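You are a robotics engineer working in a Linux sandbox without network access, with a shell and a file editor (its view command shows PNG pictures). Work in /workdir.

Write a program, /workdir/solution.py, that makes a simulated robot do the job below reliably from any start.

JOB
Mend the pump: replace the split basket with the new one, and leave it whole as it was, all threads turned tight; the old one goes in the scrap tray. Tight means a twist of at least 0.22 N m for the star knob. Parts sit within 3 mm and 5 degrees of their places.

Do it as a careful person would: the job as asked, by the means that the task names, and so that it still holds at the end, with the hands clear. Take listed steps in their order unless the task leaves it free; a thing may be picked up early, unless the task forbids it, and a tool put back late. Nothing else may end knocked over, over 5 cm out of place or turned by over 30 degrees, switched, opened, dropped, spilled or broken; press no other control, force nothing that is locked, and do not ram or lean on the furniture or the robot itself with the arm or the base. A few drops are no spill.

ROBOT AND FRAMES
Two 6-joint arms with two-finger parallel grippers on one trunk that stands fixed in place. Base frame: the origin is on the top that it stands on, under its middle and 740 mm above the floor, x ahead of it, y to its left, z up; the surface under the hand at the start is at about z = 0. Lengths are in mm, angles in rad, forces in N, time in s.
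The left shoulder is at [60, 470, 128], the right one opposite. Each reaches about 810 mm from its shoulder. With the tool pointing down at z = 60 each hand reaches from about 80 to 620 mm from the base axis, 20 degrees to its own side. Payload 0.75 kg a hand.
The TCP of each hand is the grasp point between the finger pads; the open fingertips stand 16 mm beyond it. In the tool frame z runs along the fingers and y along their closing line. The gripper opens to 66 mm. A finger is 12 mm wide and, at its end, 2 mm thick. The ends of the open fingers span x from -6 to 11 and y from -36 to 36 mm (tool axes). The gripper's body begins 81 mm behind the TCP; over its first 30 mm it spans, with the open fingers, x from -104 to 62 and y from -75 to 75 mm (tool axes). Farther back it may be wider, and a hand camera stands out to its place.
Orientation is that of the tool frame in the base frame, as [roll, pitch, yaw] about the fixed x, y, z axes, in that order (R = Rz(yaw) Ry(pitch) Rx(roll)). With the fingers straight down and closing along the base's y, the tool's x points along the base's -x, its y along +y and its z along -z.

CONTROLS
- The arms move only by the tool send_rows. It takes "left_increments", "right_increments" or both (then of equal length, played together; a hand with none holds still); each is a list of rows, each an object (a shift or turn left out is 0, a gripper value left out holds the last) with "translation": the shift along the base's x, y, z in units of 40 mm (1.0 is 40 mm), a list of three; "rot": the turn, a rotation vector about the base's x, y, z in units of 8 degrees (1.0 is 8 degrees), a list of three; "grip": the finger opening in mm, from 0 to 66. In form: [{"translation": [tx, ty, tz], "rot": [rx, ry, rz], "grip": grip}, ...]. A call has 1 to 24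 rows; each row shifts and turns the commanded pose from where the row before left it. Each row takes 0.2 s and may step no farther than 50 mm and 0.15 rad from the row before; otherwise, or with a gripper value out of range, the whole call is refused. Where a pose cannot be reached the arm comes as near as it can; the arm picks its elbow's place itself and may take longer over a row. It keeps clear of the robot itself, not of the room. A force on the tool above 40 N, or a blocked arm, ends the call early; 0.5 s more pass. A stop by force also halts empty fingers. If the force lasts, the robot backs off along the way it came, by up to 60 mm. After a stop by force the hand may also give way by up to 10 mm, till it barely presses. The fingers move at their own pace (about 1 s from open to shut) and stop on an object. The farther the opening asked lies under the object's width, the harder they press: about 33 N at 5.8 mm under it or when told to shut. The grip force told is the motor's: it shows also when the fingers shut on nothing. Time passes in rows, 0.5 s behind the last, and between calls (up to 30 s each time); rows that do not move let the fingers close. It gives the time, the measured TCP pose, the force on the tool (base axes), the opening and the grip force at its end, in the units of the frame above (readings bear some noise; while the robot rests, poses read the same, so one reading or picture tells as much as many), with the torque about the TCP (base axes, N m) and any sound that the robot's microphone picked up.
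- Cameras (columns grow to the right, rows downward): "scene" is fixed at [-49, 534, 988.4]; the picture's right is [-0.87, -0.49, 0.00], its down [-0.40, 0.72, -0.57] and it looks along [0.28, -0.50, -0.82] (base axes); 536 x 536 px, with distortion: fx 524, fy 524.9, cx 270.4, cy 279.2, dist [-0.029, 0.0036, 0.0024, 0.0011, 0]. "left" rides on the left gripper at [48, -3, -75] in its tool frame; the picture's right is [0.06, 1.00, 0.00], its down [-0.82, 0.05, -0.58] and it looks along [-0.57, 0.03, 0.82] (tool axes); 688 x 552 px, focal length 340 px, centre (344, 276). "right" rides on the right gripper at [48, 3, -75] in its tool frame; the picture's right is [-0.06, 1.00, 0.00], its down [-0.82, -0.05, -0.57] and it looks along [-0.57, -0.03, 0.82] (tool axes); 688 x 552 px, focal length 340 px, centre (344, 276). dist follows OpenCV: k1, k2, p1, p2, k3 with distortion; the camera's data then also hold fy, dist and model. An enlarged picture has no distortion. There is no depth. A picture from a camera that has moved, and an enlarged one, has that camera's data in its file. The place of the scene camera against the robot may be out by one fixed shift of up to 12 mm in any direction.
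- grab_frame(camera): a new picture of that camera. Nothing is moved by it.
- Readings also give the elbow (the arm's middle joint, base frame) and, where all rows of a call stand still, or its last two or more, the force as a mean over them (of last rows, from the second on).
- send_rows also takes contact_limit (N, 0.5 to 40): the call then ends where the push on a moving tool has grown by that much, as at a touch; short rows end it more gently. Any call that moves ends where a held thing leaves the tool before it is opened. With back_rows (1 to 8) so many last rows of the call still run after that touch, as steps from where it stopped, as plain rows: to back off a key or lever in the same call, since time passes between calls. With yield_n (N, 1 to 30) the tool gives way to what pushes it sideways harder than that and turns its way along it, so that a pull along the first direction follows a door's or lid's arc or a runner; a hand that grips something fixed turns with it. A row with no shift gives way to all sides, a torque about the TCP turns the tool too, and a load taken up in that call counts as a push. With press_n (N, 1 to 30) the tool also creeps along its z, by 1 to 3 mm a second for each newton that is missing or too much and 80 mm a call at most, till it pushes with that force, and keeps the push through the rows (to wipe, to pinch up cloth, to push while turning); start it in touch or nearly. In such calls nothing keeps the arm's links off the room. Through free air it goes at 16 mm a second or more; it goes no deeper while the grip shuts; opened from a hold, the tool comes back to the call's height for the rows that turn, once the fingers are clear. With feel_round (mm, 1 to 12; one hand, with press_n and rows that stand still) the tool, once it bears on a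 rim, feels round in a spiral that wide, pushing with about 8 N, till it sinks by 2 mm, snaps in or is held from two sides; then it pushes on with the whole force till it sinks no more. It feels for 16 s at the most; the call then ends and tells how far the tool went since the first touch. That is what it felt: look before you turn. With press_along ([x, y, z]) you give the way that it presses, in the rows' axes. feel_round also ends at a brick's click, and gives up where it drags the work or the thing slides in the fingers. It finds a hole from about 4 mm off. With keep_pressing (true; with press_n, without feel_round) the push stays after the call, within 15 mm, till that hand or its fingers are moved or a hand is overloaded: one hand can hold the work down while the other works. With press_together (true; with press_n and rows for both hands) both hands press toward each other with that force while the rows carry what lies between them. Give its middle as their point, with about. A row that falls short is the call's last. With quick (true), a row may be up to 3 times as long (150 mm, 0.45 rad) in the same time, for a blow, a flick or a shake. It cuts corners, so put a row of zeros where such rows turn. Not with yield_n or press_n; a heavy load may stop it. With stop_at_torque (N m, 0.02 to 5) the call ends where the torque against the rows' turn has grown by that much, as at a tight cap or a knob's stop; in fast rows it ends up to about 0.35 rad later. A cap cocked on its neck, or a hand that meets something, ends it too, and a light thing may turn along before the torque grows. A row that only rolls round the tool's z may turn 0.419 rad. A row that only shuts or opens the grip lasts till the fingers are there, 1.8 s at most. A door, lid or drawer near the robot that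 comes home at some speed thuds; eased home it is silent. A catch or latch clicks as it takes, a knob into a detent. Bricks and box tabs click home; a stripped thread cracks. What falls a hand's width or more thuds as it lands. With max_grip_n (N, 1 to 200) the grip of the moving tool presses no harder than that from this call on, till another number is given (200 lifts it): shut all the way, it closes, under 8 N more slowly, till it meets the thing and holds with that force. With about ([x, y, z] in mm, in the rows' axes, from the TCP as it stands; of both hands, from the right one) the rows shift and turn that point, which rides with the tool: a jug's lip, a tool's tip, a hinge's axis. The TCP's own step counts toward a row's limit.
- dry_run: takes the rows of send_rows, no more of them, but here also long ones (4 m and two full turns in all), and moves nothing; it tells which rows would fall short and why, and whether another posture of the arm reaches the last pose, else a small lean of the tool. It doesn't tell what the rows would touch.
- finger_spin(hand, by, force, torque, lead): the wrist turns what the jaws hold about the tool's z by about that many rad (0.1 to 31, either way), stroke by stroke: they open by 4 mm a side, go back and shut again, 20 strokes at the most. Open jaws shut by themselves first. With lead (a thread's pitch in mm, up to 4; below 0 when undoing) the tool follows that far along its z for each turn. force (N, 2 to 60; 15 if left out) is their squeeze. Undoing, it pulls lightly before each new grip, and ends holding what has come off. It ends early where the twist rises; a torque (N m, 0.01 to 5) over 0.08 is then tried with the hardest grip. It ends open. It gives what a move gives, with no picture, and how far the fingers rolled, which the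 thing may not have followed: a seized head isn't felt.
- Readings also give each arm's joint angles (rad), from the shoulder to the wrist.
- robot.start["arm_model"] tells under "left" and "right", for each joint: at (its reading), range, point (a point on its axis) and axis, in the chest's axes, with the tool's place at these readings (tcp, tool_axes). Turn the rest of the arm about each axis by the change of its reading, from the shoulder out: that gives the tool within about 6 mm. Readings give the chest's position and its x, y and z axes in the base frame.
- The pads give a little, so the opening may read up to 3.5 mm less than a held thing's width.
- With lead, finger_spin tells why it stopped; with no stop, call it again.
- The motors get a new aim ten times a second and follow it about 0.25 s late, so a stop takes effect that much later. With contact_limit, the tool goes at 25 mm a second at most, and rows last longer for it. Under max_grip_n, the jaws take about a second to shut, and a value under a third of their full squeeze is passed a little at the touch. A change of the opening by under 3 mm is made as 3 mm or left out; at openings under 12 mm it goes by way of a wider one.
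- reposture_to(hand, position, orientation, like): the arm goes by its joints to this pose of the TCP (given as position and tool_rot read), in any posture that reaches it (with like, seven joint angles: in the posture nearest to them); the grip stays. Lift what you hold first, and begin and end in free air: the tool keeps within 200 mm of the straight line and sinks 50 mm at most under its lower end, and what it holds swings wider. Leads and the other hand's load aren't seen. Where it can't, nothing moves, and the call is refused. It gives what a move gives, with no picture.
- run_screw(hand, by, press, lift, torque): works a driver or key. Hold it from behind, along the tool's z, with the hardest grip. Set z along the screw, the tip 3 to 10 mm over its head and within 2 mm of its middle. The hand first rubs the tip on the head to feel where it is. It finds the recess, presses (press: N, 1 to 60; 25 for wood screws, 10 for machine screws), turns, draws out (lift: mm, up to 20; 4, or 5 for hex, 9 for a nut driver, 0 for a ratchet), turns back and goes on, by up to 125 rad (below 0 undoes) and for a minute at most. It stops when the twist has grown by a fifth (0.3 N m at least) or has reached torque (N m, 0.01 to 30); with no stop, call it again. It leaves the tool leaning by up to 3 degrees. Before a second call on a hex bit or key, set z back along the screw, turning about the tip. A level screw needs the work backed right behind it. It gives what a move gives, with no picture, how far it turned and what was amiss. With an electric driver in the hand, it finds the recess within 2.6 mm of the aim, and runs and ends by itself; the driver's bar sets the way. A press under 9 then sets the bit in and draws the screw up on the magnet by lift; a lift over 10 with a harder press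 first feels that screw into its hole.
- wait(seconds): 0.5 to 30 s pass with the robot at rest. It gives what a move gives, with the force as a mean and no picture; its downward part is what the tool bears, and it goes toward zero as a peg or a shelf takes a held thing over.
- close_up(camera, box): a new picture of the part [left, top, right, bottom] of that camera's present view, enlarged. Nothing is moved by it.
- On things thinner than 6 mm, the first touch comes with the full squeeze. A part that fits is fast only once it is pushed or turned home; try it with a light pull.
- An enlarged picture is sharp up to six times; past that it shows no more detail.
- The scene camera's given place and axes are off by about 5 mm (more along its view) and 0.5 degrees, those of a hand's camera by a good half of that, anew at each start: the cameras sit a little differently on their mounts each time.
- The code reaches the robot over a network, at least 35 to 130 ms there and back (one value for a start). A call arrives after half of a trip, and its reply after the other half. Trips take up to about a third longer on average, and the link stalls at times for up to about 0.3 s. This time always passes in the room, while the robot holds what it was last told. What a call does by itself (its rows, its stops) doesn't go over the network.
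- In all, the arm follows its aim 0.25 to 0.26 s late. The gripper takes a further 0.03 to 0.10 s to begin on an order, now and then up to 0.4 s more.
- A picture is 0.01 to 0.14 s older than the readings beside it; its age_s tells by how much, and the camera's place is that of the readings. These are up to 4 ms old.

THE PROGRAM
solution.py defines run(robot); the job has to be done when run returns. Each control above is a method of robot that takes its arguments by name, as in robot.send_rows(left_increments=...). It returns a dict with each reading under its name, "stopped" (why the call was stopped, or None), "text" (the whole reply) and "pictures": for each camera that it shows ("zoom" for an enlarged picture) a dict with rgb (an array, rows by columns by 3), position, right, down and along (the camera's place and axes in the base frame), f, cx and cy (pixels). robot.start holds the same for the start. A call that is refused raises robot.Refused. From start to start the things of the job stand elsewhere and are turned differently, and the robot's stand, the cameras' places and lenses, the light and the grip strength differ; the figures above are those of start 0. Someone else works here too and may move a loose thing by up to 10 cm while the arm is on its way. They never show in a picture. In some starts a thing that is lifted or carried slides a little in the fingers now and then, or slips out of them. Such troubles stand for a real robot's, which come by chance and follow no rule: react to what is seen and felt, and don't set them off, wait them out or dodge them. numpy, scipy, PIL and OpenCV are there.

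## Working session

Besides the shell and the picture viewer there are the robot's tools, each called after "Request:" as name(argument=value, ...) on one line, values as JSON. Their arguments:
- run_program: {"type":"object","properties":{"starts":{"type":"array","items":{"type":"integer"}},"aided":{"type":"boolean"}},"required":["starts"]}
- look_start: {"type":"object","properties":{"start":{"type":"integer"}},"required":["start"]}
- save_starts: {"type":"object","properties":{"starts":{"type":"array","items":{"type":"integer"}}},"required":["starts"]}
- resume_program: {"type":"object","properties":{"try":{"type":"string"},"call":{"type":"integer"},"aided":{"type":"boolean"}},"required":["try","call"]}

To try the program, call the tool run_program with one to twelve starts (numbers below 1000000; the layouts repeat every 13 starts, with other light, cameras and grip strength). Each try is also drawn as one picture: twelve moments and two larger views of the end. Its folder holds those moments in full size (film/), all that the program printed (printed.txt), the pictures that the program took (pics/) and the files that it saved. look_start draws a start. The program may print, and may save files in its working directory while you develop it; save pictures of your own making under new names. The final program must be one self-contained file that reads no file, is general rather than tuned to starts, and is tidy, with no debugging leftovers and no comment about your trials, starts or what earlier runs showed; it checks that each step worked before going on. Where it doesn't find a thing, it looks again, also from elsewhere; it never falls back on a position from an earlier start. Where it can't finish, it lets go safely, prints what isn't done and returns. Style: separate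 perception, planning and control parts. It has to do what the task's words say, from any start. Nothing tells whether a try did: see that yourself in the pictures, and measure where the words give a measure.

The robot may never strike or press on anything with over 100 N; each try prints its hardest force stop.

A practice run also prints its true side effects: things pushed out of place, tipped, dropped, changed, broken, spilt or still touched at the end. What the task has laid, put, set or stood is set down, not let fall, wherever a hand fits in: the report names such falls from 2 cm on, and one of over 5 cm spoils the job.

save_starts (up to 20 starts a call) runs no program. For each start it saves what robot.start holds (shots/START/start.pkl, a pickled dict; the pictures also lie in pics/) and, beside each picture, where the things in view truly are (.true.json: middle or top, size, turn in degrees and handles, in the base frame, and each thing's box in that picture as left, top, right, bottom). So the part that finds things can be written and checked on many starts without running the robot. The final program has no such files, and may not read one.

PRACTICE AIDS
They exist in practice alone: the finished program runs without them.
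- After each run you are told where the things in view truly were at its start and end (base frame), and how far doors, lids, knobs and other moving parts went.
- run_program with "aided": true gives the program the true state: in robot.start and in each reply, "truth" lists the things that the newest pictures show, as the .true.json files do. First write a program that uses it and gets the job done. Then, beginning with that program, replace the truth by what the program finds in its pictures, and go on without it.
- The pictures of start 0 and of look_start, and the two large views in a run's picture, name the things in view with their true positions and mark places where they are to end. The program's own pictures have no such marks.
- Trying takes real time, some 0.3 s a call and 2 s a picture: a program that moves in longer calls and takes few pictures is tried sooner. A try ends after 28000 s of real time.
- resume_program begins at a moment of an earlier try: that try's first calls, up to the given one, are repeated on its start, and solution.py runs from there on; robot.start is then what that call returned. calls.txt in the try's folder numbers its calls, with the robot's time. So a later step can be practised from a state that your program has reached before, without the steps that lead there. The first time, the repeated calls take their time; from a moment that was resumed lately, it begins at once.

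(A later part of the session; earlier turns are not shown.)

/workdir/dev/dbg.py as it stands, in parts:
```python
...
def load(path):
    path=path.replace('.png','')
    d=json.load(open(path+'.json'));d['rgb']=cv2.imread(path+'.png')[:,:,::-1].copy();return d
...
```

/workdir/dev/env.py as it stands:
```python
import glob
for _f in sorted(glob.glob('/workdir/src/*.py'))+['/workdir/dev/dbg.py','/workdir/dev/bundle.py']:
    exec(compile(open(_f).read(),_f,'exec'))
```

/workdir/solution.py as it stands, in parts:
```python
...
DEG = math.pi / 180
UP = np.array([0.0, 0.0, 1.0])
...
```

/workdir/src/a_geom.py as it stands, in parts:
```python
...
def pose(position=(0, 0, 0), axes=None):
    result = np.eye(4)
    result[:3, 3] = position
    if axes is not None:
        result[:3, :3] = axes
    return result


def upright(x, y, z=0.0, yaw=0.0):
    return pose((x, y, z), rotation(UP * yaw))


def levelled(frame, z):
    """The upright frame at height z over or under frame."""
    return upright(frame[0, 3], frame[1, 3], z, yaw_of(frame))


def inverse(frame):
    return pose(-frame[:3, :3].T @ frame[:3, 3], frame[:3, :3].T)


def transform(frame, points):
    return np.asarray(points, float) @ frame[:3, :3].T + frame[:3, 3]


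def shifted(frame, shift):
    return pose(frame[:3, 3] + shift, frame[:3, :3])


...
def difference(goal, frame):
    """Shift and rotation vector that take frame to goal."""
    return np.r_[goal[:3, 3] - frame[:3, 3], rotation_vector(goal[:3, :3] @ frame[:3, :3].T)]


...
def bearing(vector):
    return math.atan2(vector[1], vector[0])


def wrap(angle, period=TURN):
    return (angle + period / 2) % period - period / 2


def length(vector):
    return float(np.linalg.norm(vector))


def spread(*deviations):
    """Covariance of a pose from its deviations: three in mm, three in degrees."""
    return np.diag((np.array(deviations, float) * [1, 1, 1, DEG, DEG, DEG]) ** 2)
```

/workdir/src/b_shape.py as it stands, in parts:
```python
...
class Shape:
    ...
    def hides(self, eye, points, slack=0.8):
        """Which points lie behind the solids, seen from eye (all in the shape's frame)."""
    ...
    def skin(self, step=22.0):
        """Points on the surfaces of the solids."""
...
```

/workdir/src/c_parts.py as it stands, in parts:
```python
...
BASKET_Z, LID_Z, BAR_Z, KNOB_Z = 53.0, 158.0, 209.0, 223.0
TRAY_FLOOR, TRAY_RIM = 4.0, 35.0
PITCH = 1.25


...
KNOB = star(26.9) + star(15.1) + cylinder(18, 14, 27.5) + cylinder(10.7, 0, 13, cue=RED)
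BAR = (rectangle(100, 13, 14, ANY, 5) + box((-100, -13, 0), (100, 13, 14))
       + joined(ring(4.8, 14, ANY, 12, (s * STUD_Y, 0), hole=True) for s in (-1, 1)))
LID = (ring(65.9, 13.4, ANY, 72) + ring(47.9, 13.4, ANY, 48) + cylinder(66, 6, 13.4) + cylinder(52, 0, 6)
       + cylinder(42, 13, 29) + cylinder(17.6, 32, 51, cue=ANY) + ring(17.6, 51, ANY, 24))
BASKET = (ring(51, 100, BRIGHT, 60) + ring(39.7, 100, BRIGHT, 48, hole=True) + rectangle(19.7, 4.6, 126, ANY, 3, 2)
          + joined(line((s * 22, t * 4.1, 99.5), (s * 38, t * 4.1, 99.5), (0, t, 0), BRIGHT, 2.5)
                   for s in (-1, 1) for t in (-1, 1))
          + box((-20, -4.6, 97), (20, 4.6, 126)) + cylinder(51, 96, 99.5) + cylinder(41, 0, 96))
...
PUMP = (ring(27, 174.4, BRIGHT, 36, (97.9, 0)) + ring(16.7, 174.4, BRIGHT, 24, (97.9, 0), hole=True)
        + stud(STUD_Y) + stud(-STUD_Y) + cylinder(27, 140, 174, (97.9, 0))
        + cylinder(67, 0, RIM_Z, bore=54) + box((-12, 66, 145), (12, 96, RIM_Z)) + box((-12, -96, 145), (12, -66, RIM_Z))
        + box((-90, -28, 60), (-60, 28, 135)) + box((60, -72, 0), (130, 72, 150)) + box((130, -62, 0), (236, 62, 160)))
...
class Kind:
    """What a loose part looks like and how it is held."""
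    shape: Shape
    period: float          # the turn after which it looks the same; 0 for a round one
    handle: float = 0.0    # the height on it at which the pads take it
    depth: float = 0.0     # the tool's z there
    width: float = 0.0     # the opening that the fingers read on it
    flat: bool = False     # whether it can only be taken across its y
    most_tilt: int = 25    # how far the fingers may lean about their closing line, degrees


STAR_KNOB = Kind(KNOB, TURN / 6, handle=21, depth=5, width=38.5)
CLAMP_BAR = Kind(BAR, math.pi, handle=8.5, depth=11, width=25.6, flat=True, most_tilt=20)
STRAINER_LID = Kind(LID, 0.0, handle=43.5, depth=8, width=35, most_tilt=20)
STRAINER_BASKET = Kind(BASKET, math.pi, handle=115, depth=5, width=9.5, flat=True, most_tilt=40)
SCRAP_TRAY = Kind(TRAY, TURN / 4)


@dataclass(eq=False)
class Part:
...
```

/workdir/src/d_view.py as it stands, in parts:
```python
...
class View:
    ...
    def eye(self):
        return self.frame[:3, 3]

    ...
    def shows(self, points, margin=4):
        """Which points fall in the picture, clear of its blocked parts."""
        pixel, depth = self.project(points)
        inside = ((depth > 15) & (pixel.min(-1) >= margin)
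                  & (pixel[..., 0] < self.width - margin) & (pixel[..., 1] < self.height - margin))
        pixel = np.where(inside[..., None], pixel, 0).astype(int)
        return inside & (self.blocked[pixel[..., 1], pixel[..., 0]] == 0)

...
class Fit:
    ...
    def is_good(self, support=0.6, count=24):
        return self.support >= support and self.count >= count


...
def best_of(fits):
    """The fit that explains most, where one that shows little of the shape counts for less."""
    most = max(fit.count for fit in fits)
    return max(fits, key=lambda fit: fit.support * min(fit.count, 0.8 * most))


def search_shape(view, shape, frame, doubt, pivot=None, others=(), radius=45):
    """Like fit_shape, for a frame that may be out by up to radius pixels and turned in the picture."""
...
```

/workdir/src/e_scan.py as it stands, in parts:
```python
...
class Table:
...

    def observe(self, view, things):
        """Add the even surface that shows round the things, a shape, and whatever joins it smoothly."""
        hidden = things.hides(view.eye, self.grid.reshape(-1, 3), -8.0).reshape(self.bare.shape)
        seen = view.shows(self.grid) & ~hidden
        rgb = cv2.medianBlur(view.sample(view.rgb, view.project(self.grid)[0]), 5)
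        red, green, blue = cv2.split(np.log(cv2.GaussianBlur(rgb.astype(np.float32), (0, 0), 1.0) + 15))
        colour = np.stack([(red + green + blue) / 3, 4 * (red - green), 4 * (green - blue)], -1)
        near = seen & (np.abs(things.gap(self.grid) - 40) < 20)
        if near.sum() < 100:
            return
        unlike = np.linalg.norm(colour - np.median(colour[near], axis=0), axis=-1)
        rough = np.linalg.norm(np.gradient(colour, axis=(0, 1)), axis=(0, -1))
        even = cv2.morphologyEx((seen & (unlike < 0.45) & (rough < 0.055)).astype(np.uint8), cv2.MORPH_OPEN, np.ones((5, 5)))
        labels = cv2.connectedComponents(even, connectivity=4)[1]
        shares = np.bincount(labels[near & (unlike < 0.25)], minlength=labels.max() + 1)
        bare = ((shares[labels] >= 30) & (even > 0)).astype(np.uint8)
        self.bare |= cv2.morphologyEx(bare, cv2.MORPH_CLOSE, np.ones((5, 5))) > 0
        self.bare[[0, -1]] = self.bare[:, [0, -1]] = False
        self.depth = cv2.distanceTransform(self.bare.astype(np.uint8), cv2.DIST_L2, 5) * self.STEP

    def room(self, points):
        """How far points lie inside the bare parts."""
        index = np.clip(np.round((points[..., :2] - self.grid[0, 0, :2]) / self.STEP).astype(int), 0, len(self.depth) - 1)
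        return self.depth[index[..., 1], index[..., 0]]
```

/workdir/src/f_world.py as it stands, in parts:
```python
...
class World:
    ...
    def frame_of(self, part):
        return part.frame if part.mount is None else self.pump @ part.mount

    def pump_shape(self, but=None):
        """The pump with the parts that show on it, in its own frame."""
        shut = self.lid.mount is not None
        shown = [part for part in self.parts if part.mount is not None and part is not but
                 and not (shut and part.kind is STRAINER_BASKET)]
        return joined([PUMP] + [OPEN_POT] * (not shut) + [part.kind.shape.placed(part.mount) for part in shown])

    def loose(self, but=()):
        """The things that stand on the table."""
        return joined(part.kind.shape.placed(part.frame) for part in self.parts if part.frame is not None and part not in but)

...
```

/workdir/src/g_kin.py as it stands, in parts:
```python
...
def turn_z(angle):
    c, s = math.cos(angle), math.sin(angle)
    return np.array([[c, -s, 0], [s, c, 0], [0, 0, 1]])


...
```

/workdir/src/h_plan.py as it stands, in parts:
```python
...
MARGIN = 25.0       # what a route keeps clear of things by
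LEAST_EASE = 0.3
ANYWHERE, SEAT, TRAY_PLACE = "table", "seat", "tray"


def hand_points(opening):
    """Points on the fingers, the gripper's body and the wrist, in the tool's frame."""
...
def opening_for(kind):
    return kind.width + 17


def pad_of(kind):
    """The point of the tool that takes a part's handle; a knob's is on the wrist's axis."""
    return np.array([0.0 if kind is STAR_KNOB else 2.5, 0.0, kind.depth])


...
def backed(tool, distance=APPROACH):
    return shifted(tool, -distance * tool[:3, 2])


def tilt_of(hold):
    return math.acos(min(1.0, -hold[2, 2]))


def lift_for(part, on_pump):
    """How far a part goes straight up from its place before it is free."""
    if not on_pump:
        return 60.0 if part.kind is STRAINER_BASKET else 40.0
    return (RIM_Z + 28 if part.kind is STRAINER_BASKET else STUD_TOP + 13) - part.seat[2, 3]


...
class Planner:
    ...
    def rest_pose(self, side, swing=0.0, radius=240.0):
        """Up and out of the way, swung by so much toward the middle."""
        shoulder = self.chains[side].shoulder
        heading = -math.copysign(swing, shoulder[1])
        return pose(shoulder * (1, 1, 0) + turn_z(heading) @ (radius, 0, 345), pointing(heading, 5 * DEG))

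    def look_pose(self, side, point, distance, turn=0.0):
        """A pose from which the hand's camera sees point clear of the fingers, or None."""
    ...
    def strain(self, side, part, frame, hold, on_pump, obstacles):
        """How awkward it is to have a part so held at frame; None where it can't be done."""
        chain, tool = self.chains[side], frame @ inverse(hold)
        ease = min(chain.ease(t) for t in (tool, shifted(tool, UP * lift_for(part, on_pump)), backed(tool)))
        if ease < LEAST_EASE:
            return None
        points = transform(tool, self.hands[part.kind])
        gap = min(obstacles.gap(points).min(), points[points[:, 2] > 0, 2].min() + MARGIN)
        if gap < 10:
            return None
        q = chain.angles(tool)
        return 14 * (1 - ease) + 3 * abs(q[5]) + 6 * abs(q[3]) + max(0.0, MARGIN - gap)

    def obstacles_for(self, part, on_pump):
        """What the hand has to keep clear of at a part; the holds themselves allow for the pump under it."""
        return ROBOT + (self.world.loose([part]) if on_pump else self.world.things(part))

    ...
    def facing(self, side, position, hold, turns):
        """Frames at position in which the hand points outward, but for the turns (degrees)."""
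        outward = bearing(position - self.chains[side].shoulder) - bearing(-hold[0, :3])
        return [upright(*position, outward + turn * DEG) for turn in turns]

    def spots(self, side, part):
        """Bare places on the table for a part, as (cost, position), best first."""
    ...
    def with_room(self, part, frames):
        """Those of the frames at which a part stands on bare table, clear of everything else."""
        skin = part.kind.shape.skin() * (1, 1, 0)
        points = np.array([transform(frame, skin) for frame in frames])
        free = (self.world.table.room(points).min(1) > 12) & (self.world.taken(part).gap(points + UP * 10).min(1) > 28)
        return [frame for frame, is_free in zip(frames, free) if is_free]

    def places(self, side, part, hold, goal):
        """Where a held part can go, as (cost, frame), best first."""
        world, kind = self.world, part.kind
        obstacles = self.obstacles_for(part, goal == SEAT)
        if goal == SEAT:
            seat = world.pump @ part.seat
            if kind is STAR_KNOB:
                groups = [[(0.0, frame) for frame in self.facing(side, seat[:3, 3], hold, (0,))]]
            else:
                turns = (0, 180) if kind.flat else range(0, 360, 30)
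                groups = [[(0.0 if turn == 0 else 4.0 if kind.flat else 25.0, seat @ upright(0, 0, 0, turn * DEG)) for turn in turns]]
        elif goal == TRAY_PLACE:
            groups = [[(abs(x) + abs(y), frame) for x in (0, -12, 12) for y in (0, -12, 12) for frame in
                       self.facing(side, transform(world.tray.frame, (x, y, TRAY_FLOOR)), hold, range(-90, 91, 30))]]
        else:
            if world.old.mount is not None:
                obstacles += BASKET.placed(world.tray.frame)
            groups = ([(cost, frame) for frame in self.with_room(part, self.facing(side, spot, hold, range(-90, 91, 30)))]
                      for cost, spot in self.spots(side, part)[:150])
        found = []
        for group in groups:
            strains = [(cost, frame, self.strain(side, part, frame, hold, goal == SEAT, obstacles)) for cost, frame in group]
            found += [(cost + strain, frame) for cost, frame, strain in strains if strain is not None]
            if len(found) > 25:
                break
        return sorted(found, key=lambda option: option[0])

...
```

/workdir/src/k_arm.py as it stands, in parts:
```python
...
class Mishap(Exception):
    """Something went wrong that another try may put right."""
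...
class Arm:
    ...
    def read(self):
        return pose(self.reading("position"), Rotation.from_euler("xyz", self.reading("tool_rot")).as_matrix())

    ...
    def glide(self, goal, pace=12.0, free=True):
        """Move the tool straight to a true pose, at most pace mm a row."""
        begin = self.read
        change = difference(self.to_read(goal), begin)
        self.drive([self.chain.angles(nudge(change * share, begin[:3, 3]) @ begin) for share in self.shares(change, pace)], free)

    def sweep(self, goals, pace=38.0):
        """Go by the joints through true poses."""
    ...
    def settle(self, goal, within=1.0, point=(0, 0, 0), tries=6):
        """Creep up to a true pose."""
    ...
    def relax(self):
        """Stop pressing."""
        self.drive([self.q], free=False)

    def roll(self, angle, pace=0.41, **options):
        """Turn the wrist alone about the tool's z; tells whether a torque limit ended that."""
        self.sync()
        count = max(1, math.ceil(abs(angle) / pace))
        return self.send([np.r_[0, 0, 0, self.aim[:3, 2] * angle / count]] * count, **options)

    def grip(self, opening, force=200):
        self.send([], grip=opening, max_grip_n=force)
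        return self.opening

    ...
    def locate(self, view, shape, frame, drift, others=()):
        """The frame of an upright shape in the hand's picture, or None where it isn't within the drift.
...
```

View /tmp/m.png

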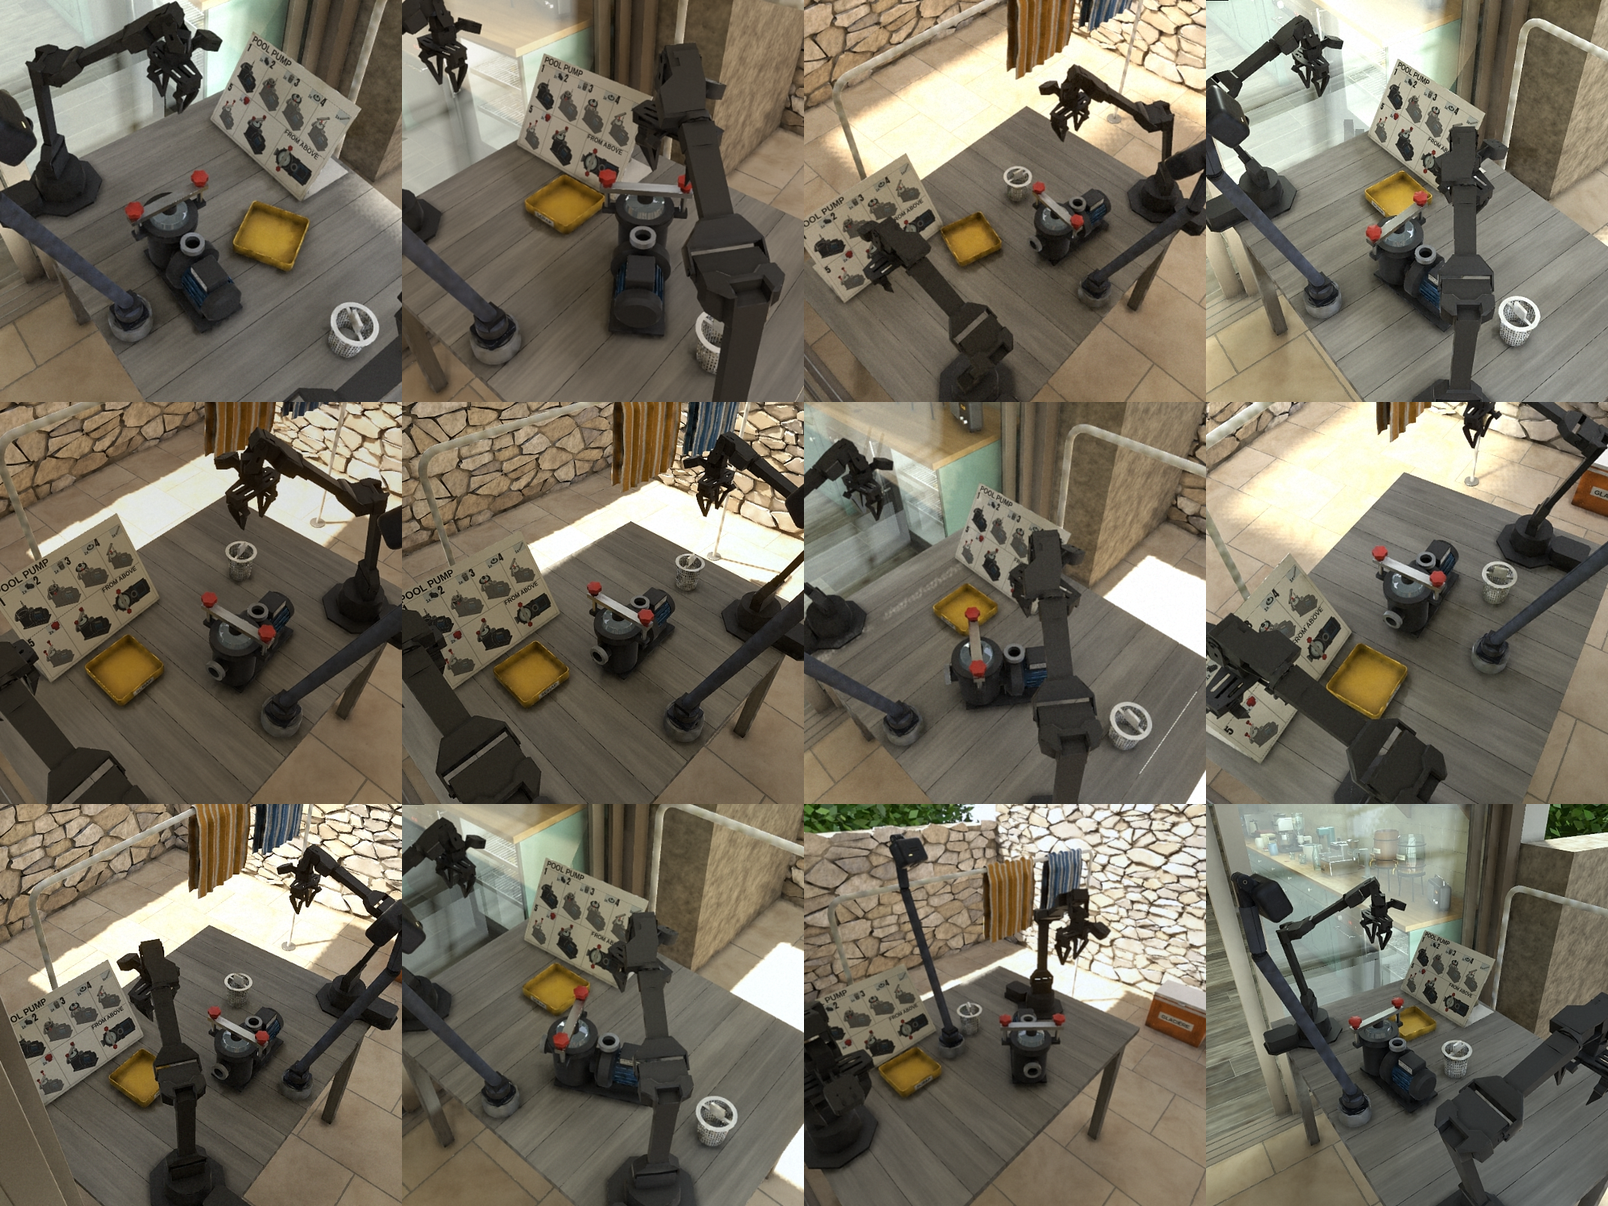

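```bash
cd /workdir && python - <<'E'
import re
def sub(path,a,b):
    s=open(path).read(); assert s.count(a)==1,(path,a,s.count(a)); open(path,'w').write(s.replace(a,b))
# table map: steep rays only, known bare parts as the reference
sub('src/e_scan.py','''        hidden = things.hides(view.eye, self.grid.reshape(-1, 3), -8.0).reshape(self.bare.shape)
        seen = view.shows(self.grid) & ~hidden
''','''        seen = view.shows(self.grid) & (np.linalg.norm(self.grid - view.eye, axis=-1) < 1.9 * view.eye[2])
        seen[seen] = ~things.hides(view.eye, self.grid[seen], -8.0)
''')
sub('src/e_scan.py','''        near = seen & (np.abs(things.gap(self.grid) - 40) < 20)
''','''        near = seen & (self.bare | (np.abs(known.gap(self.grid) - 40) < 20))
''')
sub('src/e_scan.py','''    def observe(self, view, things):
        """Add the even surface that shows round the things, a shape, and whatever joins it smoothly."""
''','''    def observe(self, view, known, things):
        """Add the even surface round a shape known to stand on the table, and what joins it, unless things hide it."""
''')
sub('src/c_parts.py','''PITCH = 1.25
''','''PITCH, THREAD = 1.25, 7.5   # of the studs; a knob comes free that far over its seat
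''')
sub('src/c_parts.py','''    most_tilt: int = 25    # how far the fingers may lean about their closing line, degrees


STAR_KNOB = Kind(KNOB, TURN / 6, handle=21, depth=5, width=38.5)
CLAMP_BAR = Kind(BAR, math.pi, handle=8.5, depth=11, width=25.6, flat=True, most_tilt=20)
STRAINER_LID = Kind(LID, 0.0, handle=43.5, depth=8, width=35, most_tilt=20)
STRAINER_BASKET = Kind(BASKET, math.pi, handle=115, depth=5, width=9.5, flat=True, most_tilt=40)
''','''    most_tilt: int = 25    # how far the fingers may lean about their closing line, degrees
    weight: float = 0.5    # N
    entry: float = 0.0     # how far over its place on the pump its close fit begins
    play: float = 0.0      # how far it may be off sideways there


STAR_KNOB = Kind(KNOB, TURN / 6, handle=21, depth=5, width=38.5, weight=0.2, entry=3.1, play=1.0)
CLAMP_BAR = Kind(BAR, math.pi, handle=8.5, depth=11, width=25.6, flat=True, most_tilt=20, weight=2.0, entry=24.6, play=1.0)
STRAINER_LID = Kind(LID, 0.0, handle=43.5, depth=8, width=35, most_tilt=20, weight=1.5, entry=7.0, play=1.5)
STRAINER_BASKET = Kind(BASKET, math.pi, handle=115, depth=5, width=9.5, flat=True, most_tilt=40, entry=16.0, play=2.0)
''')
sub('src/h_plan.py','''        gap = min(obstacles.gap(points).min(), points[points[:, 2] > 0, 2].min() + MARGIN)
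        if gap < 10:
''','''        body = points[self.hands[part.kind][:, 2] < -30]
        gap = min(obstacles.gap(points).min(), body[:, 2].min(), PUMP.gap(transform(inverse(self.world.pump), body)).min())
        if gap < 10:
''')
sub('src/h_plan.py','''        """What the hand has to keep clear of at a part; the holds themselves allow for the pump under it."""
''','''        """What the whole hand has to keep clear of at a part; on the pump, the fingertips may come near that."""
''')
sub('src/h_plan.py','''            groups = ([(cost, frame) for frame in self.with_room(part, self.facing(side, spot, hold, range(-90, 91, 30)))]
                      for cost, spot in self.spots(side, part)[:150])
''','''            spots = ([] if part.berth is None else [(0.0, part.berth[:3, 3])]) + self.spots(side, part)[:150]
            groups = ([(cost, frame) for frame in self.with_room(part, self.facing(side, spot, hold, range(-90, 91, 30)))]
                      for cost, spot in spots)
''')
E
cat > src/m_hand.py <<'E'


# =============================================================================
# Control: what one hand does with its camera and its fingers
# =============================================================================

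NUDGED, MOVED, GUESSED = (1.5, 0.5), (12.0, 5.0), (25.0, 6.0)   # how far a thing may be off: mm, degrees
FIRM, LIGHT, FAINT = 200, 8, 4                                  # grips, N
TIGHT = 0.4                                                     # the twist that knobs are given, N m


def fit_part(view, kind, frame, doubt, pivot, others=(), radius=15):
    """Fit a part whose pose is roughly known; a knob may be turned any way."""
    turns = (0, -20, 20) if kind is STAR_KNOB else (0,)
    return best_of([search_shape(view, kind.shape, frame @ upright(0, 0, 0, turn * DEG), doubt, pivot, others, radius)
                    for turn in turns])


class Hand:
    def __init__(self, arm, world, planner):
        self.arm, self.side, self.world, self.planner = arm, arm.side, world, planner
        self.part = self.hold = None    # what is held, and its pose in the tool's frame

    # --- going ---

    def travel(self, goal):
        """Go to a pose, clear of everything."""
        points = hand_points(self.arm.opening)
        if self.part is not None:
            points = np.vstack([points, transform(self.hold, self.part.kind.shape.skin())])
        route = goal is not None and self.planner.route(self.side, self.arm.tool, goal, points, self.world.things() + ROBOT)
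        if not route:
            raise Mishap(f"the {self.side} hand has no clear way")
        self.arm.sweep(route)

    def rest(self, swing=0.0):
        goal = self.planner.rest_pose(self.side, swing)
        if length(difference(goal, self.arm.tool) * [1, 1, 1, 200, 200, 200]) > 45:
            self.travel(goal)

    def look_at(self, point, distance, turn=0.0):
        self.travel(self.planner.look_pose(self.side, point, distance, turn))
        return self.view()

    # --- seeing ---

    def view(self):
        """A new picture, from which the hold of a held part is corrected."""
        view = self.arm.view()
        if self.part is not None:
            self.see_hold(view)
        return view

    def see_hold(self, view):
        tool, kind = self.arm.tool, self.part.kind
        if self.arm.opening < kind.width - 6:
            raise Mishap(f"the {self.part.name} slipped out of the fingers")
        axes = np.kron(np.eye(2), tool[:3, :3])
        doubt = axes @ spread(3, 0.5, 3, 1, 4, 1) @ axes.T
        if kind is STAR_KNOB:
            doubt += spread(0, 0, 0, 0, 0, 12)
        fit = fit_part(view, kind, tool @ self.hold, doubt, transform(tool @ self.hold, UP * kind.handle), radius=30)
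        if fit.is_good(0.5):
            self.hold = inverse(tool) @ fit.frame
        return fit.is_good(0.5)

    def in_the_way(self, part=None):
        """What may hide a loose part, or else the pump, as (shape, frame) pairs."""
        things = self.world.loose() if part is None else self.world.things(part)
        held = [] if self.part is None else [(self.part.kind.shape, self.arm.tool @ self.hold)]
        return [(things, np.eye(4))] + held

    def see_pump(self, view, drifts=(NUDGED,), guess=None, but=None):
        """Correct the pump's place; tells whether the picture shows it."""
        for drift in drifts:
            frame = self.arm.locate(view, self.world.pump_shape(but), self.world.pump if guess is None else guess,
                                    drift, self.in_the_way())
            if frame is not None:
                self.world.pump = frame
                return True
        return False

    def see_loose(self, view, part, drift=MOVED, guess=None):
        """Correct the place of a part on the table; tells whether the picture shows it."""
        frame = self.arm.locate(view, part.kind.shape, part.frame if guess is None else guess, drift, self.in_the_way(part))
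        if frame is not None:
            part.frame = frame
        return frame is not None

    def see_mount(self, view, part, doubt):
        """Correct where a part sits on the pump; tells whether the picture shows it."""
        frame = self.world.frame_of(part)
        others = [(self.world.pump_shape(part), self.world.pump)]
        fit = fit_part(view, part.kind, frame, doubt, transform(frame, UP * part.kind.handle), others)
        if fit.is_good(0.55):
            part.mount = inverse(self.world.pump) @ fit.frame
        return fit.is_good(0.55)

    def see_closely(self, part):
        """Correct the place of a part that is under the hand."""
        view = self.view()
        if part.mount is None:
            seen = self.see_loose(view, part, (4.0, 2.0))
        else:
            self.see_pump(view)
            seen = self.see_mount(view, part, spread(1.5, 1.5, 1, 0.3, 0.3, 12 if part.kind is STAR_KNOB else 1))
        if not seen:
            raise Mishap(f"the {part.name} is not where it was")

    # --- taking ---

    def reach(self, part, hold):
        """Put the open fingers round a part; gives the hold, which a turned knob leaves as it is in the room."""
        arm, world = self.arm, self.world
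        grasp = world.frame_of(part) @ inverse(hold)
        arm.grip(opening_for(part.kind))
        self.travel(backed(grasp))
        self.see_closely(part)
        frame = world.frame_of(part)
        if not part.kind.flat:
            hold = inverse(pose(axes=grasp[:3, :3]) @ pose(inverse(hold)[:3, :3].T @ inverse(hold)[:3, 3])) @ pose(axes=frame[:3, :3])
        grasp = frame @ inverse(hold)
        arm.settle(backed(grasp), 3.0, tries=2)
        self.descend(grasp)
        return hold

    def descend(self, grasp):
        """Go straight into a grasp with the open fingers."""
        arm = self.arm
        arm.glide(grasp, 8)
        if arm.tool[2, 3] > grasp[2, 3] + 6:
            raise Mishap("the fingers met something")
        arm.settle(grasp, 1.0, tries=4)

    def clasp(self, part, force):
        """Shut the fingers on a part."""
        frame = self.world.frame_of(part)
        hold = inverse(self.arm.tool) @ frame
        if abs(self.arm.grip(0, force) - part.kind.width) > 4.5:
            raise Mishap(f"the fingers missed the {part.name}")
        return shifted(hold, (0, -transform(hold, UP * part.kind.handle)[1], 0))

    def adopt(self, part, hold):
        self.part, self.hold, self.arm.load = part, hold, part.kind.weight
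        part.frame = part.mount = None

    def lift(self, height):
        """Draw the held part straight up, giving way if it is caught."""
        arm = self.arm
        start = arm.tool
        for rise in [r for r in (5, 11, 19, 30) if r < height - 4] + [height]:
            arm.glide(shifted(start, UP * rise), 5 if rise <= 30 else 10, free=rise == height)
            if arm.tool[2, 3] < start[2, 3] + rise - 5:
                arm.relax()
                raise Mishap(f"the {self.part.name} is caught")

    def take(self, part, hold):
        on_pump = part.mount is not None
        hold = self.reach(part, hold)
        if on_pump and part.kind is STAR_KNOB:
            self.unscrew(part, hold)
        else:
            self.adopt(part, self.clasp(part, FIRM))
        self.lift(lift_for(part, on_pump))
        self.view()

    # --- putting ---

    def over(self, frame, height):
        """The tool pose that holds the part so high over frame."""
        return shifted(frame, UP * height) @ inverse(self.hold)

    def height_over(self, frame):
        return (self.arm.tool @ self.hold)[2, 3] - frame[2, 3]

    def lower(self, frame, beyond):
        """Lower the held part toward frame, and up to beyond mm past it, till it bears; gives its height over frame."""
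        height = self.height_over(frame)
        while height > -beyond and self.height_over(frame) < height + 2.8:
            height = min(height, self.height_over(frame) + 1) - 2.5
            self.arm.glide(self.over(frame, height), 4, free=False)
        return self.height_over(frame)

    def let_go(self):
        """Open the fingers; gives where the part was."""
        frame, kind = self.arm.tool @ self.hold, self.part.kind
        self.arm.relax()
        self.arm.grip(opening_for(kind))
        self.part, self.hold, self.arm.load = None, None, 0.0
        return frame

    def withdraw(self):
        self.arm.glide(backed(self.arm.tool))

    def set_down(self, frame):
        """Stand the held part on the table or in the tray."""
        part = self.part
        self.travel(self.over(frame, lift_for(part, False) + frame[2, 3]))
        self.view()
        self.arm.glide(self.over(frame, 12))
        if self.lower(frame, 22) > 10:
            raise Mishap(f"something is in the way of the {part.name}")
        part.frame = levelled(self.let_go(), frame[2, 3])
        self.withdraw()
        self.see_closely(part)

    def fit_on(self, frame):
        """Put the held part on the pump."""
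        arm, world, part, kind = self.arm, self.world, self.part, self.part.kind
        mount = shifted(inverse(world.pump) @ frame, UP * THREAD * (kind is STAR_KNOB))
        self.travel(self.over(world.pump @ mount, lift_for(part, True)))
        self.see_pump(self.view())
        for offset in ((0, 0), (0, 0), (1, 0), (-1, 0), (0, 1), (0, -1), (1, 1), (-1, -1), (1, -1), (-1, 1)):
            arm.settle(self.over(world.pump @ mount, self.height_over(world.pump @ mount)), 3.0, tries=1)
            arm.glide(self.over(world.pump @ mount, kind.entry + 5), 8)
            self.see_pump(self.view())
            frame = world.pump @ shifted(mount, np.r_[offset, 0] * 1.5 * kind.play)
            arm.settle(self.over(frame, kind.entry + 3), 0.7 * kind.play, self.hold[:3, 3])
            if self.lower(frame, 8) < min(4.0, 0.6 * kind.entry):
                break
        else:
            raise Mishap(f"the {part.name} does not go into its place")
        if kind is STAR_KNOB:
            self.screw(part, mount)
        else:
            self.let_go()
            part.mount = mount
        self.withdraw()

    # --- knobs ---

    def grasp_on(self, knob, axes, roll):
        """The tool pose on a knob, with the wrist rolled so far from axes."""
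        handle = transform(self.world.frame_of(knob), UP * STAR_KNOB.handle)
        return pose(handle - axes @ pad_of(STAR_KNOB), axes @ turn_z(roll))

    def regrip(self, knob, axes, roll, look):
        """Let go of a knob and bring the open fingers round to a roll."""
        arm = self.arm
        arm.roll(wrap(roll - bearing(axes.T @ arm.tool[:3, 0]), 2 * TURN), grip=opening_for(STAR_KNOB))
        if look:
            self.centre_on(knob)
        arm.settle(self.grasp_on(knob, axes, roll), 1.3, tries=2)

    def centre_on(self, knob):
        """Correct a knob's place from between the fingers; its height only where the count of its turns is clearly wrong."""
        height = knob.mount[2, 3]
        if not self.see_mount(self.view(), knob, spread(1.5, 1.5, 2, 0.1, 0.1, 12)):
            raise Mishap("the star knob is not where it was")
        if length(knob.mount[:2, 3] - knob.seat[:2, 3]) > 4:
            raise Mishap("the pump has shifted")
        if abs(knob.mount[2, 3] - height) < 2.5:
            knob.mount = levelled(knob.mount, height)

    def stroke(self, knob, angle, force):
        """Grip a knob and turn it by angle, clockwise from above."""
        self.arm.roll(angle, grip=0, max_grip_n=force)
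        if abs(self.arm.opening - STAR_KNOB.width) > 4.5:
            raise Mishap("the fingers missed the star knob")
        height = np.clip(knob.mount[2, 3] - angle * PITCH / TURN, KNOB_Z, KNOB_Z + THREAD)
        knob.mount = levelled(knob.mount @ upright(0, 0, 0, -angle), height)

    def unscrew(self, knob, hold):
        """Turn a knob off its stud; ends holding it."""
        arm = self.arm
        axes, swing = (self.world.frame_of(knob) @ inverse(hold))[:3, :3], swing_for(hold)
        due, turned, looked = (KNOB_Z + THREAD - knob.mount[2, 3]) / PITCH * TURN * 1.05 + 1.5, 0.0, 0.0
        while turned < 2.5 * THREAD / PITCH * TURN:
            look = turned - looked > 1.5 * TURN
            looked = turned if look else looked
            self.regrip(knob, axes, swing, look)
            last = turned + swing >= due
            self.stroke(knob, -swing if last else -2 * swing, 20 if turned < 2 else LIGHT)
            turned += swing if last else 2 * swing
            if last and self.comes_off(knob):
                return
            due += 0.7 * TURN * last
        raise Mishap("the star knob does not come off")

    def comes_off(self, knob):
        """Draw a knob up with a grip too faint to lift the pump; tells whether it has come along."""
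        arm, mount = self.arm, knob.mount
        start = arm.tool
        self.adopt(knob, self.clasp(knob, FAINT))
        arm.glide(shifted(start, UP * 8), 4, free=False)
        if self.see_hold(arm.view()) and self.height_over(self.world.pump @ mount) > 4.5:
            arm.grip(0, FIRM)
            return True
        self.let_go()
        knob.mount = mount
        return False

    def screw(self, knob, mount):
        """Turn the held knob down its stud and tighten it."""
        raise NotImplementedError
E
cat >> src/h_plan.py <<'E'
E
python - <<'E'
def sub(path,a,b):
    s=open(path).read(); assert s.count(a)==1,(path,a,s.count(a)); open(path,'w').write(s.replace(a,b))
sub('/workdir/src/h_plan.py','''def lift_for(part, on_pump):''','''def swing_for(hold):
    """How far the wrist may roll either way from a leaning hold before the fingers sit too askew on a knob."""
    share = math.sin(ASKEW) / max(math.sin(tilt_of(hold)), 1e-6)
    return 2.6 if share >= 1 else math.asin(share)


def lift_for(part, on_pump):''')
sub('/workdir/src/h_plan.py','''LEAST_EASE = 0.3
''','''LEAST_EASE = 0.3
ASKEW = 8.5 * DEG
''')
E
ls runs; head -c 1500 runs/012_start1/calls.txt; python - <<'E'
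import json
print(json.load(open('/workdir/shots/1/pics/000_scene.true.json')))
E
```

```text
002_start1
004_start1
005_start1
006_start1
006_start14
007_start1
008_start1
009_start1
010_start8
011_start1
012_start1
1 0.8 s reposture_to
2 1.8 s reposture_to
3 5.6 s send_rows
4 5.8 s grab_frame
5 10.1 s send_rows
6 13.8 s send_rows
7 13.9 s grab_frame
8 18.0 s send_rows
9 21.1 s send_rows
10 21.2 s grab_frame
11 24.2 s send_rows
12 24.4 s grab_frame
13 29.3 s send_rows
14 29.4 s grab_frame
15 32.7 s send_rows
16 32.8 s grab_frame
17 35.9 s send_rows
18 36.0 s grab_frame
19 39.5 s send_rows
20 40.5 s send_rows
21 43.4 s send_rows
22 45.6 s send_rows
23 46.9 s send_rows
24 47.0 s grab_frame
25 49.8 s send_rows
26 51.1 s send_rows
27 52.3 s send_rows
28 53.6 s send_rows
29 57.8 s send_rows
30 61.7 s send_rows
31 63.0 s send_rows
32 64.3 s send_rows
33 69.0 s send_rows
34 72.9 s send_rows
35 74.2 s send_rows
36 75.4 s send_rows
37 80.2 s send_rows
38 84.0 s send_rows
39 85.2 s send_rows
40 90.1 s send_rows
41 94.0 s send_rows
42 95.3 s send_rows
43 100.0 s send_rows
44 103.9 s send_rows
45 105.2 s send_rows
46 106.4 s send_rows
47 111.2 s send_rows
48 115.1 s send_rows
49 116.3 s send_rows
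50 121.0 s send_rows
51 124.8 s send_rows
52 126.1 s send_rows
53 129.6 s send_rows
54 129.8 s grab_frame
55 131.3 s send_rows
56 132.7 s send_rows
57 134.2 s send_rows
58 135.5 s send_rows
59 137.0 s send_rows
60 137.2 s grab_frame
61 140.7 s send_rows
62 144.2 s send_rows
63 144.3 s grab_frame
64 145.8 s send_rows
65 147.3 s send_rows
66 148.7 s send_rows
67 150.2 s send_rows
68 151.8 s send_rows
69 152.9 s send_rows
70 154.7 s send_rows
71 154.8 s grab_frame
72 158.3 s send_rows
73 159.2 s send_rows
74 1{'time_s': 0.0, 'things': [{'name': 'pool pump', 'centre': [179.0, 27.0, 117.0], 'size': [324.0, 192.0, 233.0], 'yaw': -92.0, 'tilt': 0, 'foot_top_z': [0.0, 233.0], 'box': [175, 256, 324, 445]}, {'name': 'new basket', 'centre': [367.0, -331.0, 64.0], 'size': [102.0, 102.0, 127.0], 'yaw': -114.0, 'tilt': 0, 'foot_top_z': [0.0, 127.0], 'box': [438, 403, 505, 477]}, {'name': 'strainer lid', 'centre': [183.0, 100.0, 184.0], 'size': [132.0, 132.0, 51.0], 'yaw': -92.0, 'tilt': 0, 'foot_top_z': [158.0, 209.0], 'box': [189, 256, 264, 318]}, {'name': 'clamp bar', 'centre': [183.0, 100.0, 216.0], 'size': [200.0, 26.0, 14.0], 'yaw': -2.0, 'tilt': 0, 'foot_top_z': [209.0, 223.0], 'box': [169, 243, 278, 303]}, {'name': 'star knob', 'centre': [99.0, 103.0, 237.0], 'size': [40.0, 40.0, 29.0], 'yaw': -92.0, 'tilt': 0, 'foot_top_z': [223.0, 252.0], 'box': [166, 269, 192, 294]}, {'name': 'star knob', 'centre': [266.0, 96.0, 237.0], 'size': [40.0, 40.0, 29.0], 'yaw': -92.0, 'tilt': 0, 'foot_top_z': [223.0, 252.0], 'box': [254, 227, 278, 250]}, {'name': 'split basket', 'centre': [183.0, 100.0, 117.0], 'size': [102.0, 102.0, 127.0], 'yaw': -92.0, 'tilt': 0, 'foot_top_z': [53.0, 180.0], 'box': [200, 272, 252, 306]}, {'name': 'scrap tray', 'top': [420.0, -12.0, 4.0], 'size': [154.0, 154.0],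 'yaw': 120.0}]}
```

```bash
cd /workdir && wc -l src/* && grep -n "ASKEW\|THREAD\|known" src/c_parts.py src/h_plan.py src/e_scan.py && python -c "exec(open('dev/env.py').read()); print('ok')" && python - <<'E'
import pickle
L=pickle.load(open('/workdir/runs/012_start1/log.pkl','rb'))
for n,k,r,*_ in L[2:4]: print(n,{a:b for a,b in r.items() if a not in('truth','text')},'\n',r['text'][:900])
E
```

```text
   90 src/a_geom.py
  150 src/b_shape.py
   75 src/c_parts.py
  210 src/d_view.py
   25 src/e_hand.py
   92 src/e_scan.py
   53 src/f_error.py
   50 src/f_world.py
   89 src/g_kin.py
  290 src/h_plan.py
  271 src/k_arm.py
  295 src/m_hand.py
 1690 total
src/c_parts.py:11:PITCH, THREAD = 1.25, 7.5   # of the studs; a knob comes free that far over its seat
src/h_plan.py:10:ASKEW = 8.5 * DEG
src/h_plan.py:48:    share = math.sin(ASKEW) / max(math.sin(tilt_of(hold)), 1e-6)
src/e_scan.py:69:    def observe(self, view, known, things):
src/e_scan.py:70:        """Add the even surface round a shape known to stand on the table, and what joins it, unless things hide it."""
src/e_scan.py:76:        near = seen & (self.bare | (np.abs(known.gap(self.grid) - 40) < 20))
ok
send_rows {'stopped': None, 't': 5.6, 'left_position': [132.9, 246.4, 327.3], 'left_tool_rot': [-3.141, -0.164, 1.892], 'left_force': [-0.6, -1.6, 1.2], 'left_torque': [0.06, -0.02, 0.02], 'left_gripper_width': 66.1, 'left_finger_force': 0.1, 'left_joint angles': [1.255, -0.255, 0.0, 1.517, 0.0, 2.044, 0.005], 'left_elbow': [54.0, 487.1, 433.0], 'right_position': [300.5, -470.2, 326.7], 'right_tool_rot': [-3.138, -0.005, 3.138], 'right_force': [0.4, 0.2, -0.8], 'right_torque': [-0.06, -0.01, -0.02], 'right_gripper_width': 66.1, 'right_finger_force': 0.1, 'right_joint angles': [0.002, -0.337, 0.0, 1.583, -0.003, 1.901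, 0.003], 'right_elbow': [17.0, -470.0, 431.0], "left joints allow a turn about the tool's z of": [2.967, -2.967], 'chest position': [-0.0, 0.1, 127.8], 'chest axes': [[1.0, 0.0, 0.0], [0.0, 1.0, 0.0], [0.0, 0.0, 1.0]], 'pictures': {}} 
 t: 5.6
left_position: [132.9, 246.4, 327.3]
left_tool_rot: [-3.141, -0.164, 1.892]
left_force: [-0.6, -1.6, 1.2]
left_torque: [0.06, -0.02, 0.02]
left_gripper_width: 66.1
left_finger_force: 0.1
left_joint angles: [1.255, -0.255, 0.0, 1.517, 0.0, 2.044, 0.005]
left_elbow: [54.0, 487.1, 433.0]
right_position: [300.5, -470.2, 326.7]
right_tool_rot: [-3.138, -0.005, 3.138]
right_force: [0.4, 0.2, -0.8]
right_torque: [-0.06, -0.01, -0.02]
right_gripper_width: 66.1
right_finger_force: 0.1
right_joint angles: [0.002, -0.337, 0.0, 1.583, -0.003, 1.901, 0.003]
right_elbow: [17.0, -470.0, 431.0]
left joints allow a turn about the tool's z of: [2.967, -2.967]
chest position: [-0.0, 0.1, 127.8]
chest axes: [[1.0, 0.0, 0.0], [0.0, 1.0, 0.0], [0.0, 0.0, 1.0]]
grab_frame {'stopped': None, 'taken': '', 'pictures': {'left': {'position': array([119.3, 278.9, 409.9]), 'right': array([0.9288, 0.3706, 0.0093]), 'down': array([ 0.33  , -0.8378,  0.435 ]), 'along': array([ 0.169 , -0.4009, -0.9004]), 'f': 339.7, 'cx': 344.0, 'cy': 276.0, 'age_s': 0.032}}} 
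 taken
```

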